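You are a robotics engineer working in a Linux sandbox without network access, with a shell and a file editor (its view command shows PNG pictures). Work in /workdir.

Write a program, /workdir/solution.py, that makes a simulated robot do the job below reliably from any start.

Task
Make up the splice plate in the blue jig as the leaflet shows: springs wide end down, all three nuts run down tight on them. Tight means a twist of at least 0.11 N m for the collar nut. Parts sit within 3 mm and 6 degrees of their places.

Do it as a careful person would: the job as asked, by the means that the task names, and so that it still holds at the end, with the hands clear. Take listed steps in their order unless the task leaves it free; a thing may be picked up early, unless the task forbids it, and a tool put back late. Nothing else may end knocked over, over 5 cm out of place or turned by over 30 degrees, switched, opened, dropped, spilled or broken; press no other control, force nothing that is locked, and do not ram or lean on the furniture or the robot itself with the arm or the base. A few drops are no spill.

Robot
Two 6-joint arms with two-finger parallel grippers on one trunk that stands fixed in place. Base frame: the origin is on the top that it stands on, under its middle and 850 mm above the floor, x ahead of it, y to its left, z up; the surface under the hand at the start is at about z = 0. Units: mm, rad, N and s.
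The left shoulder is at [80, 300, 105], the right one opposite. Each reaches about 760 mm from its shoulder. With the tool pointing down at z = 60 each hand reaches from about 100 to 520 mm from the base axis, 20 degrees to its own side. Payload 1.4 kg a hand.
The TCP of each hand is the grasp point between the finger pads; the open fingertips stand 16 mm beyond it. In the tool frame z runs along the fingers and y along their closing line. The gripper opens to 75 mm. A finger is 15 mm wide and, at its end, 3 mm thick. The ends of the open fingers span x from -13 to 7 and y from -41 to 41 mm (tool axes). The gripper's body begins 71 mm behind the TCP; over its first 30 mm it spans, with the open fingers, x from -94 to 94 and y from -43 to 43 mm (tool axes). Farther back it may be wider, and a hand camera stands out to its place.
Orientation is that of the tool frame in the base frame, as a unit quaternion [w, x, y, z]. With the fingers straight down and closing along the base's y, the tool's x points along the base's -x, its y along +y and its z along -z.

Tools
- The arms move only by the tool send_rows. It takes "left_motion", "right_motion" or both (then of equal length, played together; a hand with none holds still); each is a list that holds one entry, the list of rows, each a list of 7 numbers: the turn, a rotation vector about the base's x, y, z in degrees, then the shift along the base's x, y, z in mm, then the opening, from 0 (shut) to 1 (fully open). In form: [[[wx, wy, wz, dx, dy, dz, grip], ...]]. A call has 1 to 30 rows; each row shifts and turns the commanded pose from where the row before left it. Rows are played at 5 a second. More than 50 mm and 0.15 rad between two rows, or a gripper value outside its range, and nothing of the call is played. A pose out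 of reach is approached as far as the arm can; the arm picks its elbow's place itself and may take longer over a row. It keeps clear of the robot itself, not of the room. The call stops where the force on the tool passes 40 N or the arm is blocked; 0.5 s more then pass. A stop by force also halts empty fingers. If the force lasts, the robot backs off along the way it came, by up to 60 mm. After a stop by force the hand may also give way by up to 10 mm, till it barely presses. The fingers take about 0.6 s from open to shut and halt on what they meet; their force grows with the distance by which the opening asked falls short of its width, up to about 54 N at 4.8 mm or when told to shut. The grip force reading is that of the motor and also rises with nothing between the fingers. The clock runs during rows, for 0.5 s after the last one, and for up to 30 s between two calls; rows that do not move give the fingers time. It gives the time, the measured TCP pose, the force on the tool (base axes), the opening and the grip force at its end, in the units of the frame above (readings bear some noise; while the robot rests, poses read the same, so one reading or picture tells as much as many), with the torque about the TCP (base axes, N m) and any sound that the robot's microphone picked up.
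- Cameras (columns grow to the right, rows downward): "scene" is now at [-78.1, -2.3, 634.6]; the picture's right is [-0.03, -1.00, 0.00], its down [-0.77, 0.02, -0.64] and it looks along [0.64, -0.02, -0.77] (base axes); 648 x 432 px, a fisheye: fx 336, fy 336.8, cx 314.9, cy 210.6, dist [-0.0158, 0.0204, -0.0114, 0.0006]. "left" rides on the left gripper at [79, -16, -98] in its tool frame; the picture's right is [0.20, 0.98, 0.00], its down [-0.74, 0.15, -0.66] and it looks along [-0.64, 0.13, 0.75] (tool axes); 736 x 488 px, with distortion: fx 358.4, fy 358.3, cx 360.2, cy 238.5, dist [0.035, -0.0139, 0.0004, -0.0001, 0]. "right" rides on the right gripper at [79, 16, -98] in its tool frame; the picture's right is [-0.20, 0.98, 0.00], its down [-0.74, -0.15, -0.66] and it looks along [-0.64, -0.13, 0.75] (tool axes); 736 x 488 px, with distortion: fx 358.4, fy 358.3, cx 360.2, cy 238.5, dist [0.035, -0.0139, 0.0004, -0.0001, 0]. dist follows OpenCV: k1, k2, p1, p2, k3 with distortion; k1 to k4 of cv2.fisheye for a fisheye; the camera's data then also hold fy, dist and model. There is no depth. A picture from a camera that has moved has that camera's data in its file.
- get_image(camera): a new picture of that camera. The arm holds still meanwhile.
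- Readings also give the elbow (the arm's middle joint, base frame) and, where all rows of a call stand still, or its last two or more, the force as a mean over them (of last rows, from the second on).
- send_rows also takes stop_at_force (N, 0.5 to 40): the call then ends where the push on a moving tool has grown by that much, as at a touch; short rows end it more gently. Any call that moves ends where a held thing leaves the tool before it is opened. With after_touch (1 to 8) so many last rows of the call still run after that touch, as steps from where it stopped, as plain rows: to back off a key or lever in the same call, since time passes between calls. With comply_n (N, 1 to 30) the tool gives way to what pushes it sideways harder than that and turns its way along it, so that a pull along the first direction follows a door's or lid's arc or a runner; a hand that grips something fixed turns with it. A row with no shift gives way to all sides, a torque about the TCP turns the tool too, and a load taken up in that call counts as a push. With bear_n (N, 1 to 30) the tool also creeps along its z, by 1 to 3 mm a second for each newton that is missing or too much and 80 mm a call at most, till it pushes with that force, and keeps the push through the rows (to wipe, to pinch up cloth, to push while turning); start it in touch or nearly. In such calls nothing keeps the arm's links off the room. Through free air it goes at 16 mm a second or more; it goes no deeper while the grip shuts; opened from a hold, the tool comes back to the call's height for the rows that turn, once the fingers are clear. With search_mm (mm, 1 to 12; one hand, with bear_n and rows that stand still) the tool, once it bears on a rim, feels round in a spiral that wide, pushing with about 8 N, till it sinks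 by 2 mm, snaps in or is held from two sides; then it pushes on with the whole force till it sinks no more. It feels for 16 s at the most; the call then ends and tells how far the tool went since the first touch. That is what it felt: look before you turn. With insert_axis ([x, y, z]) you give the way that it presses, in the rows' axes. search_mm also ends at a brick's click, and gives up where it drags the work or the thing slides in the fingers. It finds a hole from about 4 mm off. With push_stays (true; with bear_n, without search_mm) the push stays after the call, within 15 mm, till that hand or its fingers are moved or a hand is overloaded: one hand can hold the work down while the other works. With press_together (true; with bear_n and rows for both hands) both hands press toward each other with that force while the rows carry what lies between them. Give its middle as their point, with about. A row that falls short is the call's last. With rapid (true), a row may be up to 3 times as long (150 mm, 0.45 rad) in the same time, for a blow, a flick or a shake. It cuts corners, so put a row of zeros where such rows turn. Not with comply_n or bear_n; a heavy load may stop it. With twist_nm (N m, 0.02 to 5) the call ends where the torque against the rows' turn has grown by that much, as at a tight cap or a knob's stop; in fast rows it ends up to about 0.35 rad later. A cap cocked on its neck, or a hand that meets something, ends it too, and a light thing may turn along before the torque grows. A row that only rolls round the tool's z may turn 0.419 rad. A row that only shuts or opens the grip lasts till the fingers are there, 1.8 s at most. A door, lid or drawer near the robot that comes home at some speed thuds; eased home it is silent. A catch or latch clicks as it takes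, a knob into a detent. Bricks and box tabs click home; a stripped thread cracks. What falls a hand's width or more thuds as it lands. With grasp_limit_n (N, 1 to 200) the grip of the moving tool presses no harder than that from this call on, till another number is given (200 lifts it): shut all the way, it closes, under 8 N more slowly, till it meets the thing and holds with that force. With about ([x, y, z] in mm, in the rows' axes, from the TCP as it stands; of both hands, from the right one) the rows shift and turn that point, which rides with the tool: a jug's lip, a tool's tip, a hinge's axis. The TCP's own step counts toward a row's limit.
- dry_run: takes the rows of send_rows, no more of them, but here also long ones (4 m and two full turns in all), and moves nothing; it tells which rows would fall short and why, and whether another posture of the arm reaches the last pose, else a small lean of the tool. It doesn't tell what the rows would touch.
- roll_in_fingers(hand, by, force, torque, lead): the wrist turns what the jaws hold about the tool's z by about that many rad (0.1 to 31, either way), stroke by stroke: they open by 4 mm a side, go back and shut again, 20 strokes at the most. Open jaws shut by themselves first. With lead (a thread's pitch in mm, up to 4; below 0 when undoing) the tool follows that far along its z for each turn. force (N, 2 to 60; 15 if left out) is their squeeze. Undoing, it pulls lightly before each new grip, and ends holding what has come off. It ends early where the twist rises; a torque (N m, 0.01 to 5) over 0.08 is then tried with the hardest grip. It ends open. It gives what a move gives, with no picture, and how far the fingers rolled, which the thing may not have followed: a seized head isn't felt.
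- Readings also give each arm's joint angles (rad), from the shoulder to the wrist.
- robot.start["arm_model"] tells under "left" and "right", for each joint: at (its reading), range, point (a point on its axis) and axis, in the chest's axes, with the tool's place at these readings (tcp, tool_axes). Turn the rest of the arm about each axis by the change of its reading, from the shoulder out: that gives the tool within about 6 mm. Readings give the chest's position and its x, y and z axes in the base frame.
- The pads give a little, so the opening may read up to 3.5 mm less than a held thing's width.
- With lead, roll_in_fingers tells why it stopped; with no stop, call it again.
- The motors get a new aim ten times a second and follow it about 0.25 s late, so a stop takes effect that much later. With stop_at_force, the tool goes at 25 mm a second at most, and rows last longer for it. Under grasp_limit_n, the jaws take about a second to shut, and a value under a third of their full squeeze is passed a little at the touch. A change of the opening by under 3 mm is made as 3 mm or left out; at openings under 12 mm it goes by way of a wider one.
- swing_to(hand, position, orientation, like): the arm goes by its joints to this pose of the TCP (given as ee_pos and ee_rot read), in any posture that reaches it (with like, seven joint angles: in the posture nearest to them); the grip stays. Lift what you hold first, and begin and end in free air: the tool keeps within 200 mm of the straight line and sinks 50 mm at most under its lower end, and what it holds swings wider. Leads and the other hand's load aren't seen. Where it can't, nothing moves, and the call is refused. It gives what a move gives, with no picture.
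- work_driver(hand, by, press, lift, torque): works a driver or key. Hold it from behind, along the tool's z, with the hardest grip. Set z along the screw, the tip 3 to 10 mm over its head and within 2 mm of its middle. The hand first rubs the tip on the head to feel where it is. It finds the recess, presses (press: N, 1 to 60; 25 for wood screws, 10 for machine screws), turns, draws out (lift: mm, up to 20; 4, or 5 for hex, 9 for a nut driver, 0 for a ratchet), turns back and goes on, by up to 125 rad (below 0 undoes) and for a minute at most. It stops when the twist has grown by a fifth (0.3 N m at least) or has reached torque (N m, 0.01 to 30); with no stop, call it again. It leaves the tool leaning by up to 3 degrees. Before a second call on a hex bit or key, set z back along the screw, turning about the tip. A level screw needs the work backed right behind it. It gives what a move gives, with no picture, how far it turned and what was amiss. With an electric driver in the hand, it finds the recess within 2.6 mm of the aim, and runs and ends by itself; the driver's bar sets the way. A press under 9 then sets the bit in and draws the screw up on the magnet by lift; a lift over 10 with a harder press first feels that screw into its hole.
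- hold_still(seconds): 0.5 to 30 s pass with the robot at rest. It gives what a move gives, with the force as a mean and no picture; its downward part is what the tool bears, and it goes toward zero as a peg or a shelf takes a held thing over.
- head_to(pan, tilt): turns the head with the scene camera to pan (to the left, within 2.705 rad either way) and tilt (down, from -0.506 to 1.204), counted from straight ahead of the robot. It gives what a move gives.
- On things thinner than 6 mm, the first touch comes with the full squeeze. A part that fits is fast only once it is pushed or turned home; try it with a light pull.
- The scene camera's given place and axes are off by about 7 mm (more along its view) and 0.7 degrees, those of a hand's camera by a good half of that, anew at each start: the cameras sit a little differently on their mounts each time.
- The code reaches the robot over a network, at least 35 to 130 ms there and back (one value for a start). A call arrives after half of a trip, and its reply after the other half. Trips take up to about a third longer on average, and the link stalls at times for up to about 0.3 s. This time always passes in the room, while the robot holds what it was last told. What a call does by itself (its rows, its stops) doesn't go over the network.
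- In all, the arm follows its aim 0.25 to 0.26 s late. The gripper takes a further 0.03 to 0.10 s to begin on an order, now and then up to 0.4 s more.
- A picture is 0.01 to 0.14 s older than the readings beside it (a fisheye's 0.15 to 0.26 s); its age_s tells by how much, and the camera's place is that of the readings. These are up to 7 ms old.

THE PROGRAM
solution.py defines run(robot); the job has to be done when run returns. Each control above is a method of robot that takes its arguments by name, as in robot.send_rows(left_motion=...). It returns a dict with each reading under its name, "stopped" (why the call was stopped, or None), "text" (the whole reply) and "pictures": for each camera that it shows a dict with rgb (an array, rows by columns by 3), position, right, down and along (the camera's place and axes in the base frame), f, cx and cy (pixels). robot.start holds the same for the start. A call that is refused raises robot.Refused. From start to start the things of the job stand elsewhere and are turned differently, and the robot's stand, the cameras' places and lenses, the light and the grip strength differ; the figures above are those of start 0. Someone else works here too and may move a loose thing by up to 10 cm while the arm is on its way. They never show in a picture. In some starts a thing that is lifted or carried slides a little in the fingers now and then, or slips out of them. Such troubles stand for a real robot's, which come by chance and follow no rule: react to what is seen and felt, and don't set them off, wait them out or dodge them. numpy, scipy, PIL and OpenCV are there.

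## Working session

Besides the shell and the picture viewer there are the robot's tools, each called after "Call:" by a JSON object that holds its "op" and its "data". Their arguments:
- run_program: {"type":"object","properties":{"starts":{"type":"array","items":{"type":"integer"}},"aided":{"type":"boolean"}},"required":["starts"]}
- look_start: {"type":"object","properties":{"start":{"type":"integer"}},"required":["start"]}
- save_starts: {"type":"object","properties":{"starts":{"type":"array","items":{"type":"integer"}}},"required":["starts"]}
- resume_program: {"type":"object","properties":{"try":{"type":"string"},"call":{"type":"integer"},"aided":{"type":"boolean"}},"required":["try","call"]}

Start 0 reads:
time_s: 0.0
left_ee_pos: [308.6, 297.0, 129.2]
left_ee_rot: [0.003, -0.004, 1.0, -0.004]
left_wrist_force: [-0.2, 0.2, -0.9]
left_wrist_torque: [-0.01, 0.0, 0.0]
left_width: 75.0
left_gripper_force: 0.1
left_joint angles: [0.005, 0.07, 0.0, 1.735, 1.33, 1.564, 0.012]
left_elbow: [97.9, 300.0, 368.0]
right_ee_pos: [399.5, -296.6, 130.1]
right_ee_rot: [0.004, 0.004, 1.0, 0.004]
right_wrist_force: [-0.7, 0.0, 0.0]
right_wrist_torque: [0.03, -0.04, 0.02]
right_width: 75.0
right_gripper_force: 0.0
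right_joint angles: [0.005, 0.435, 0.0, 1.272, 1.429, 1.562, 0.01]
right_elbow: [191.0, -299.0, 345.0]
chest position: [-0.0, 0.1, 105.0]
chest axes: [[1.0, 0.0, 0.0], [0.0, 1.0, 0.0], [0.0, 0.0, 1.0]]
head pan, tilt: [-0.028, 0.876]
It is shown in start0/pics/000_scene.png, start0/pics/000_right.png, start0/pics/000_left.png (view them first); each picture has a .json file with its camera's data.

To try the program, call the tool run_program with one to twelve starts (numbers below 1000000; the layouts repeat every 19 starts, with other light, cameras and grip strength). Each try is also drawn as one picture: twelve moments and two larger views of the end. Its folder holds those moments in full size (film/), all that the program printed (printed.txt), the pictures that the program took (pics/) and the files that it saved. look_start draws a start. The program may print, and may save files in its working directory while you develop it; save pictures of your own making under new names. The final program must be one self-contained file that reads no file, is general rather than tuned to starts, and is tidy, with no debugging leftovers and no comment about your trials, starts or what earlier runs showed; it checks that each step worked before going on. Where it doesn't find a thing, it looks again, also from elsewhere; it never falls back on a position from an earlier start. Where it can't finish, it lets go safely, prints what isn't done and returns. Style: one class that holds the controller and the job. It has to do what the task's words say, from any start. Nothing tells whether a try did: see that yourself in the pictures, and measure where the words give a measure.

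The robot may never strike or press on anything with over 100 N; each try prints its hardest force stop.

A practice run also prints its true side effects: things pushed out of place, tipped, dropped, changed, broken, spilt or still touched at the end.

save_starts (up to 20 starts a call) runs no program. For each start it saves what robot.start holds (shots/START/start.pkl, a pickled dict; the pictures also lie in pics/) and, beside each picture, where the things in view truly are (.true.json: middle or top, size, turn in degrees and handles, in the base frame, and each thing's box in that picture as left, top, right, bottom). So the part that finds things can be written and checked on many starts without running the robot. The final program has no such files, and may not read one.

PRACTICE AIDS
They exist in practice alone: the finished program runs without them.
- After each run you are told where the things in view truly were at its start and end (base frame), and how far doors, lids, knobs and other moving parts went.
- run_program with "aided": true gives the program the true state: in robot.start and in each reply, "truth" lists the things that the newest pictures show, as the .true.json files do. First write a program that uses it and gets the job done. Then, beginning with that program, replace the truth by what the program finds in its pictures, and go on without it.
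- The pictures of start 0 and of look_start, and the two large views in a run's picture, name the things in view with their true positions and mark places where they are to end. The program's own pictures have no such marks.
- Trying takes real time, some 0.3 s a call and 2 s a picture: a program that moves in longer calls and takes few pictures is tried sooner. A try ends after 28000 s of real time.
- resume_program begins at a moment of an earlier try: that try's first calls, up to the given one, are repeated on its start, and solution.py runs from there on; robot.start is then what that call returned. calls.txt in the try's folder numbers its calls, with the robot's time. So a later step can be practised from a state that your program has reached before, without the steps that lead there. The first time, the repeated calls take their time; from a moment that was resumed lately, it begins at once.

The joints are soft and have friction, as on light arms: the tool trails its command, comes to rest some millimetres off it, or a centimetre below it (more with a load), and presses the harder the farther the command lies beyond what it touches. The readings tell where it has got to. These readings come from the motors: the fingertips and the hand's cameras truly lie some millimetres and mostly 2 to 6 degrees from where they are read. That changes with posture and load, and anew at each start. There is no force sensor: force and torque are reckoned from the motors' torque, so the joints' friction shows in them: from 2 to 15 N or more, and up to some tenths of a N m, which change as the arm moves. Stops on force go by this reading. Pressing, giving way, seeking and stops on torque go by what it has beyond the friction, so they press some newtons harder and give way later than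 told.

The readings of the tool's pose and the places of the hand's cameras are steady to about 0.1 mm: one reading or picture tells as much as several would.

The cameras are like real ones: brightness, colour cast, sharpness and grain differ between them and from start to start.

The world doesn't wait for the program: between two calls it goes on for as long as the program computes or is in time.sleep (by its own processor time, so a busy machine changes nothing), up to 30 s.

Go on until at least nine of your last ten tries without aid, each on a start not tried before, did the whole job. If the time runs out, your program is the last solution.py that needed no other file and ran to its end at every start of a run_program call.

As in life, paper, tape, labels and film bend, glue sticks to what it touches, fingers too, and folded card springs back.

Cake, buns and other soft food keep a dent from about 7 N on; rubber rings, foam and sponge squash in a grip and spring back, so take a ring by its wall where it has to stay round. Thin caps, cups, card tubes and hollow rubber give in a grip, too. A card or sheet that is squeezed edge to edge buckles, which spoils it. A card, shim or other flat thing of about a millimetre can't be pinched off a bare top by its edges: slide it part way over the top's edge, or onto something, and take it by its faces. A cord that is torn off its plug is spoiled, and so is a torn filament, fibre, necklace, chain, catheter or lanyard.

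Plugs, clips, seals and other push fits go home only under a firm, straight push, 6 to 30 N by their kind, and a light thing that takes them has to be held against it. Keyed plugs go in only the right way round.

```bash
cd /workdir && ls -laR . | head -50 && cat start0/pics/*.json | head -150; nproc; free -g; python3 -V
```

```text
.:
total 16
drwxr-xr-x  4 agent agent 4096 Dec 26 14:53 .
drwxr-xr-x 22 root  root  4096 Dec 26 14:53 ..
drwxr-xr-x  2 agent agent 4096 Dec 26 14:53 pics
drwxr-xr-x  3 agent agent 4096 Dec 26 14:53 start0

./pics:
total 8
drwxr-xr-x 2 agent agent 4096 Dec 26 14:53 .
drwxr-xr-x 4 agent agent 4096 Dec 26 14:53 ..

./start0:
total 12
drwxr-xr-x 3 agent agent 4096 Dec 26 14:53 .
drwxr-xr-x 4 agent agent 4096 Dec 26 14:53 ..
drwxr-xr-x 2 agent agent 4096 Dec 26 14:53 pics

./start0/pics:
total 1324
drwxr-xr-x 2 agent agent   4096 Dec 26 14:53 .
drwxr-xr-x 3 agent agent   4096 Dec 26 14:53 ..
-rw-r--r-- 1 agent agent    271 Jan  1  1970 000_left.json
-rw-r--r-- 1 agent agent 469778 Jan  1  1970 000_left.png
-rw-r--r-- 1 agent agent    275 Jan  1  1970 000_right.json
-rw-r--r-- 1 agent agent 419942 Jan  1  1970 000_right.png
-rw-r--r-- 1 agent agent    272 Jan  1  1970 000_scene.json
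-rw-r--r-- 1 agent agent 441826 Jan  1  1970 000_scene.png
{"position": [229.3, 281.9, 226.8], "right": [-0.2092, 0.9779, -0.0084], "down": [0.733, 0.1624, 0.6607], "along": [0.6473, 0.132, -0.7507], "f": 358.4, "cx": 360.2, "cy": 238.5, "fy": 358.3, "dist": [0.035, -0.0139, 0.0004, -0.0001, 0], "model": "radial", "age_s": 0.11}{"position": [318.9, -280.7, 227.5], "right": [0.2109, 0.9775, 0.0102], "down": [0.7333, -0.1651, 0.6595], "along": [0.6463, -0.1316, -0.7516], "f": 358.4, "cx": 360.2, "cy": 238.5, "fy": 358.3, "dist": [0.035, -0.0139, 0.0004, -0.0001, 0], "model": "radial", "age_s": 0.114}{"position": [-78.1, -2.3, 634.6], "right": [-0.0283, -0.9996, 0.0], "down": [-0.7684, 0.0218, -0.6396], "along": [0.6393, -0.0181, -0.7687], "f": 336.0, "cx": 314.9, "cy": 210.6, "fy": 336.8, "dist": [-0.0158, 0.0204, -0.0114, 0.0006], "model": "fisheye", "age_s": 0.234}2
               total        used        free      shared  buff/cache   available
Mem:               3           0           3           0           0           3
Swap:              0           0           0
Python 3.13.15
```

View /workdir/start0/pics/000_scene.png

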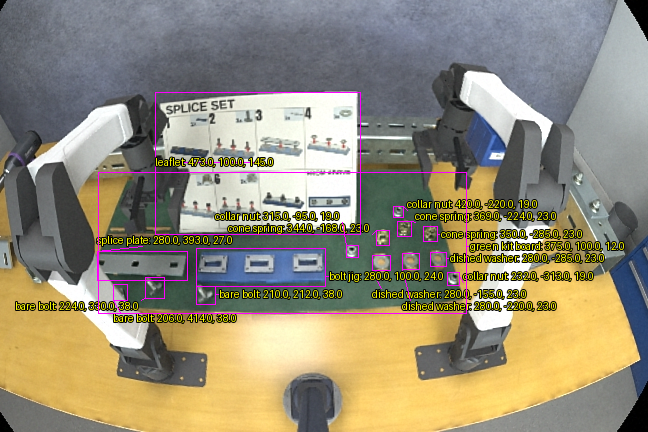

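View /workdir/start0/pics/000_right.png

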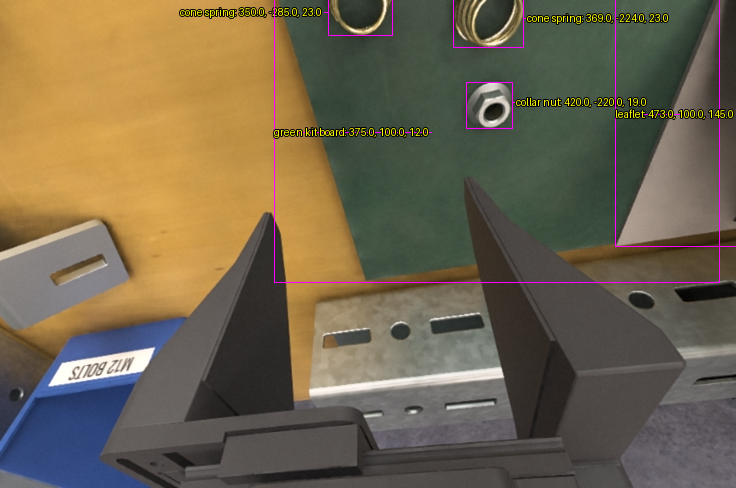

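View /workdir/start0/pics/000_left.png

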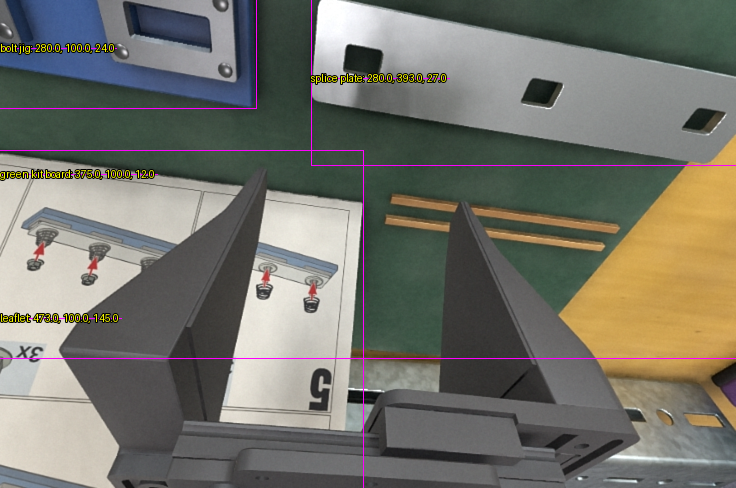

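Call:
{"op": "save_starts", "data": {"starts": [0,1,2,3,4,5,6,7,8,9,10,11,12,13,14,15,16,17,18,19]}}

```text
shots/0: start.pkl, pics/000_scene.true.json, pics/000_right.true.json, pics/000_left.true.json
shots/1: start.pkl, pics/000_scene.true.json, pics/000_right.true.json, pics/000_left.true.json
shots/2: start.pkl, pics/000_scene.true.json, pics/000_right.true.json, pics/000_left.true.json
shots/3: start.pkl, pics/000_scene.true.json, pics/000_right.true.json, pics/000_left.true.json
shots/4: start.pkl, pics/000_scene.true.json, pics/000_right.true.json, pics/000_left.true.json
shots/5: start.pkl, pics/000_scene.true.json, pics/000_right.true.json, pics/000_left.true.json
shots/6: start.pkl, pics/000_scene.true.json, pics/000_right.true.json, pics/000_left.true.json
shots/7: start.pkl, pics/000_scene.true.json, pics/000_right.true.json, pics/000_left.true.json
shots/8: start.pkl, pics/000_scene.true.json, pics/000_right.true.json, pics/000_left.true.json
shots/9: start.pkl, pics/000_scene.true.json, pics/000_right.true.json, pics/000_left.true.json
shots/10: start.pkl, pics/000_scene.true.json, pics/000_right.true.json, pics/000_left.true.json
shots/11: start.pkl, pics/000_scene.true.json, pics/000_right.true.json, pics/000_left.true.json
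shots/12: start.pkl, pics/000_scene.true.json, pics/000_right.true.json, pics/000_left.true.json
shots/13: start.pkl, pics/000_scene.true.json, pics/000_right.true.json, pics/000_left.true.json
shots/14: start.pkl, pics/000_scene.true.json, pics/000_right.true.json, pics/000_left.true.json
shots/15: start.pkl, pics/000_scene.true.json, pics/000_right.true.json, pics/000_left.true.json
shots/16: start.pkl, pics/000_scene.true.json, pics/000_right.true.json, pics/000_left.true.json
shots/17: start.pkl, pics/000_scene.true.json, pics/000_right.true.json, pics/000_left.true.json
shots/18: start.pkl, pics/000_scene.true.json, pics/000_right.true.json, pics/000_left.true.json
shots/19: start.pkl, pics/000_scene.true.json, pics/000_right.true.json, pics/000_left.true.json
```

```bash
cd /workdir && ls -R shots/0 && cat shots/0/pics/000_scene.true.json && echo && python3 -c "
import pickle
d=pickle.load(open('shots/0/start.pkl','rb'))
for k,v in d.items():
    if k=='pictures':
        for c,p in v.items():
            print(c,{a:(b if a!='rgb' else b.shape) for a,b in p.items()})
    else: print(k,repr(v))
"; pip list 2>/dev/null
```

```text
shots/0:
pics
start.pkl

shots/0/pics:
000_left.json
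000_left.png
000_left.true.json
000_right.json
000_right.png
000_right.true.json
000_scene.json
000_scene.png
000_scene.true.json
{"time_s": 0.0, "things": [{"name": "splice plate", "centre": [280.0, 393.0, 27.0], "size": [250.0, 48.0, 6.0], "yaw": -90.0, "tilt": 0, "foot_top_z": [24.0, 30.0], "box": [97, 251, 187, 280]}, {"name": "bare bolt", "centre": [224.0, 330.0, 38.0], "size": [34.0, 12.0, 52.0], "yaw": 135.0, "tilt": 0, "foot_top_z": [12.0, 64.0], "box": [145, 277, 164, 298]}, {"name": "dished washer", "centre": [280.0, -155.0, 23.0], "size": [36.0, 36.0, 3.0], "yaw": -90.0, "tilt": 0, "foot_top_z": [21.0, 24.0], "box": [372, 255, 390, 270]}, {"name": "cone spring", "centre": [344.0, -168.0, 23.0], "size": [33.0, 31.0, 22.0], "yaw": -151.0, "tilt": 0, "foot_top_z": [12.0, 34.0], "box": [376, 230, 389, 245]}, {"name": "bare bolt", "centre": [206.0, 414.0, 38.0], "size": [34.0, 12.0, 52.0], "yaw": -150.0, "tilt": 0, "foot_top_z": [12.0, 64.0], "box": [113, 284, 127, 300]}, {"name": "dished washer", "centre": [280.0, -220.0, 23.0], "size": [36.0, 36.0, 3.0], "yaw": -90.0, "tilt": 0, "foot_top_z": [21.0, 24.0], "box": [402, 253, 419, 269]}, {"name": "cone spring", "centre": [369.0, -224.0, 23.0], "size": [33.0, 31.0, 22.0], "yaw": 128.0, "tilt": 0, "foot_top_z": [12.0, 34.0], "box": [397, 221, 411, 236]}, {"name": "bare bolt", "centre": [210.0, 212.0, 38.0], "size": [34.0, 12.0, 52.0], "yaw": 118.0, "tilt": 0, "foot_top_z": [12.0, 64.0], "box": [196, 286, 215, 304]}, {"name": "dished washer", "centre": [280.0, -285.0, 23.0], "size": [36.0, 36.0, 3.0], "yaw": -90.0, "tilt": 0, "foot_top_z": [21.0, 24.0], "box": [430, 252, 446, 266]}, {"name": "cone spring", "centre": [350.0, -285.0, 23.0], "size": [33.0, 31.0, 22.0], "yaw": -90.0, "tilt": 0, "foot_top_z": [12.0, 34.0],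 "box": [423, 226, 437, 241]}, {"name": "collar nut", "centre": [315.0, -95.0, 19.0], "size": [26.0, 25.0, 13.0], "yaw": 154.0, "tilt": 0, "foot_top_z": [12.0, 25.0], "box": [346, 245, 358, 257]}, {"name": "collar nut", "centre": [420.0, -220.0, 19.0], "size": [26.0, 25.0, 13.0], "yaw": -90.0, "tilt": 0, "foot_top_z": [12.0, 25.0], "box": [393, 206, 403, 217]}, {"name": "collar nut", "centre": [232.0, -313.0, 19.0], "size": [26.0, 25.0, 13.0], "yaw": 175.0, "tilt": 0, "foot_top_z": [12.0, 25.0], "box": [447, 272, 459, 285]}, {"name": "bolt jig", "centre": [280.0, 100.0, 24.0], "size": [270.0, 72.0, 24.0], "yaw": -90.0, "tilt": 0, "foot_top_z": [12.0, 36.0], "box": [196, 248, 325, 286]}, {"name": "green kit board", "centre": [375.0, 100.0, 12.0], "size": [850.0, 390.0, 24.0], "yaw": -90.0, "tilt": 0, "foot_top_z": [0.0, 24.0], "box": [98, 172, 466, 313]}, {"name": "leaflet", "centre": [473.0, 100.0, 145.0], "size": [420.0, 193.0, 265.0], "yaw": -90.0, "tilt": 0, "foot_top_z": [12.0, 277.0], "box": [155, 92, 360, 234]}]}
stopped None
text 'time_s: 0.0\nleft_ee_pos: [308.6, 297.0, 129.2]\nleft_ee_rot: [0.003, -0.004, 1.0, -0.004]\nleft_wrist_force: [-0.2, 0.2, -0.9]\nleft_wrist_torque: [-0.01, 0.0, 0.0]\nleft_width: 75.0\nleft_gripper_force: 0.1\nleft_joint angles: [0.005, 0.07, 0.0, 1.735, 1.33, 1.564, 0.012]\nleft_elbow: [97.9, 300.0, 368.0]\nright_ee_pos: [399.5, -296.6, 130.1]\nright_ee_rot: [0.004, 0.004, 1.0, 0.004]\nright_wrist_force: [-0.7, 0.0, 0.0]\nright_wrist_torque: [0.03, -0.04, 0.02]\nright_width: 75.0\nright_gripper_force: 0.0\nright_joint angles: [0.005, 0.435, 0.0, 1.272, 1.429, 1.562, 0.01]\nright_elbow: [191.0, -299.0, 345.0]\nchest position: [-0.0, 0.1, 105.0]\nchest axes: [[1.0, 0.0, 0.0], [0.0, 1.0, 0.0], [0.0, 0.0, 1.0]]\nhead pan, tilt: [-0.028, 0.876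]'
time_s 0.0
left_ee_pos [308.6, 297.0, 129.2]
left_ee_rot [0.003, -0.004, 1.0, -0.004]
left_wrist_force [-0.2, 0.2, -0.9]
left_wrist_torque [-0.01, 0.0, 0.0]
left_width 75.0
left_gripper_force 0.1
left_joint angles [0.005, 0.07, 0.0, 1.735, 1.33, 1.564, 0.012]
left_elbow [97.9, 300.0, 368.0]
right_ee_pos [399.5, -296.6, 130.1]
right_ee_rot [0.004, 0.004, 1.0, 0.004]
right_wrist_force [-0.7, 0.0, 0.0]
right_wrist_torque [0.03, -0.04, 0.02]
right_width 75.0
right_gripper_force 0.0
right_joint angles [0.005, 0.435, 0.0, 1.272, 1.429, 1.562, 0.01]
right_elbow [191.0, -299.0, 345.0]
chest position [-0.0, 0.1, 105.0]
chest axes [[1.0, 0.0, 0.0], [0.0, 1.0, 0.0], [0.0, 0.0, 1.0]]
head pan, tilt [-0.028, 0.876]
scene {'position': array([-78.1,  -2.3, 634.6]), 'right': array([-0.0283, -0.9996,  0.    ]), 'down': array([-0.7684,  0.0218, -0.6396]), 'along': array([ 0.6393, -0.0181, -0.7687]), 'f': 336.0, 'cx': 314.9, 'cy': 210.6, 'fy': 336.8, 'dist': array([-0.0158,  0.0204, -0.0114,  0.0006]), 'model': 'fisheye', 'age_s': 0.234, 'rgb': (432, 648, 3)}
right {'position': array([ 318.9, -280.7,  227.5]), 'right': array([0.2109, 0.9775, 0.0102]), 'down': array([ 0.7333, -0.1651,  0.6595]), 'along': array([ 0.6463, -0.1316, -0.7516]), 'f': 358.4, 'cx': 360.2, 'cy': 238.5, 'fy': 358.3, 'dist': array([ 0.035 , -0.0139,  0.0004, -0.0001,  0.    ]), 'model': 'radial', 'age_s': 0.114, 'rgb': (488, 736, 3)}
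left {'position': array([229.3, 281.9, 226.8]), 'right': array([-0.2092,  0.9779, -0.0084]), 'down': array([0.733 , 0.1624, 0.6607]), 'along': array([ 0.6473,  0.132 , -0.7507]), 'f': 358.4, 'cx': 360.2, 'cy': 238.5, 'fy': 358.3, 'dist': array([ 0.035 , -0.0139,  0.0004, -0.0001,  0.    ]), 'model': 'radial', 'age_s': 0.11, 'rgb': (488, 736, 3)}
arm_model {'left': {'at': [0.00471, 0.06999, 0.0, 1.73468, 1.32924, 1.56294, 0.01257], 'range': [[-2.58309, 3.01942], [-1.53589, 2.05949], [0.0, 0.0], [0.03491, 3.05433], [-1.53589, 1.53589], [0.03491, 3.10669], [-2.05949, 2.05949]], 'point': [[60.0, 300.0, -40.9], [80.0, 299.9, 0.0], [80.0, 299.9, 0.0], [98.5, 299.8, 263.4], [350.7, 298.6, 265.0], [390.8, 298.4, 191.3], [351.5, 298.4, 155.7]], 'axis': [[0.0, 0.0, -1.0], [0.0047, 1.0, 0.0], [0.0, 0.0, 0.0], [0.0047, 1.0, 0.0], [0.0047, 1.0, 0.0], [1.0, -0.0047, 0.0075], [-0.0075, 0.0078, 0.9999]], 'slides': [False, False, False, False, False, False, False], 'tcp': [308.5, 297.0, 24.3], 'tool_axes': [[-0.9999, -0.0078, -0.0074], [-0.0077, 0.9999, -0.0079], [0.0075, -0.0078, -0.9999]]}, 'right': {'at': [0.00436, 0.43406, 0.0, 1.27217, 1.4289, 1.56242, 0.01117], 'range': [[-2.58309, 3.01942], [-1.53589, 2.05949], [0.0, 0.0], [0.03491, 3.05433], [-1.53589, 1.53589], [0.03491, 3.10669], [-2.05949, 2.05949]], 'point': [[60.0, -300.0, -40.9], [80.0, -299.9, 0.0], [80.0, -299.9, 0.0], [191.0, -299.4, 239.5], [441.9, -298.3, 265.9], [481.9, -298.1, 192.1], [442.6, -298.0, 156.6]], 'axis': [[0.0, 0.0, 1.0], [-0.0044, 1.0, 0.0], [0.0, 0.0, 0.0], [-0.0044, 1.0, 0.0], [-0.0044, 1.0, 0.0], [-1.0, -0.0044, -0.0063], [0.0063, 0.0084, -0.9999]], 'slides': [False, False, False, False, False, False, False], 'tcp': [399.4, -296.6, 25.3], 'tool_axes': [[-1.0, 0.0068, -0.0063], [0.0067, 0.9999, 0.0085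], [0.0063, 0.0084, -0.9999]]}}
```

```bash
cd /workdir && mkdir -p v && python3 -c "
import json,glob
for s in range(20):
    d=json.load(open(f'shots/{s}/pics/000_scene.true.json'))
    print('---',s)
    o={}
    for t in d['things']:
        o.setdefault(t['name'],[]).append((*[int(c) for c in t['centre']],int(t['yaw']),t['tilt'], tuple(int(x) for x in t['size'])))
    for k,v in o.items():
        print('  ',k,[x[:5] for x in v], set(x[5] for x in v))
" | head -120
python3 -c "
import cv2,numpy as np
im=cv2.imread('shots/0/pics/000_scene.png')
cv2.imwrite('v/a.png',cv2.resize(im[80:330,80:490],None,fx=3.5,fy=3.5,interpolation=cv2.INTER_CUBIC))
ims=[cv2.imread(f'shots/{s}/pics/000_scene.png') for s in range(1,10)]
print([i.shape for i in ims])
cv2.imwrite('v/b.png',np.vstack([np.hstack(ims[i*3:i*3+3]) for i in range(3)]))
"
```

```text
--- 0
   splice plate [(280, 393, 27, -90, 0)] {(250, 48, 6)}
   bare bolt [(224, 330, 38, 135, 0), (206, 414, 38, -150, 0), (210, 212, 38, 118, 0)] {(34, 12, 52)}
   dished washer [(280, -155, 23, -90, 0), (280, -220, 23, -90, 0), (280, -285, 23, -90, 0)] {(36, 36, 3)}
   cone spring [(344, -168, 23, -151, 0), (369, -224, 23, 128, 0), (350, -285, 23, -90, 0)] {(33, 31, 22)}
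   collar nut [(315, -95, 19, 154, 0), (420, -220, 19, -90, 0), (232, -313, 19, 175, 0)] {(26, 25, 13)}
   bolt jig [(280, 100, 24, -90, 0)] {(270, 72, 24)}
   green kit board [(375, 100, 12, -90, 0)] {(850, 390, 24)}
   leaflet [(473, 100, 145, -90, 0)] {(420, 193, 265)}
--- 1
   splice plate [(280, 393, 27, -90, 0)] {(250, 48, 6)}
   bare bolt [(468, 552, 6, -67, 90), (457, 360, 38, 21, 0), (351, 60, 38, -85, 0)] {(34, 12, 52)}
   dished washer [(280, -155, 23, -90, 0), (280, -220, 23, -90, 0), (280, -285, 23, -90, 0)] {(36, 36, 3)}
   cone spring [(181, -119, 23, -15, 0), (471, -175, 23, -115, 0), (395, -339, 17, 67, 27)] {(33, 31, 22)}
   collar nut [(303, -100, 19, 51, 0), (490, -252, 19, 103, 0), (473, -341, 7, 61, 0)] {(26, 25, 13)}
   bolt jig [(280, 100, 24, -90, 0)] {(270, 72, 24)}
   green kit board [(375, 100, 12, -90, 0)] {(850, 390, 24)}
   leaflet [(473, 100, 145, -90, 0)] {(420, 193, 265)}
--- 2
[(432, 648, 3), (432, 648, 3), (432, 648, 3), (432, 648, 3), (432, 648, 3), (432, 648, 3), (432, 648, 3), (432, 648, 3), (432, 648, 3)]Traceback (most recent call last):
  File "<string>", line 8, in <module>
    o.setdefault(t['name'],[]).append((*[int(c) for c in t['centre']],int(t['yaw']),t['tilt'], tuple(int(x) for x in t['size'])))
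                                                                          ~^^^^^^^
KeyError: 'yaw'
```

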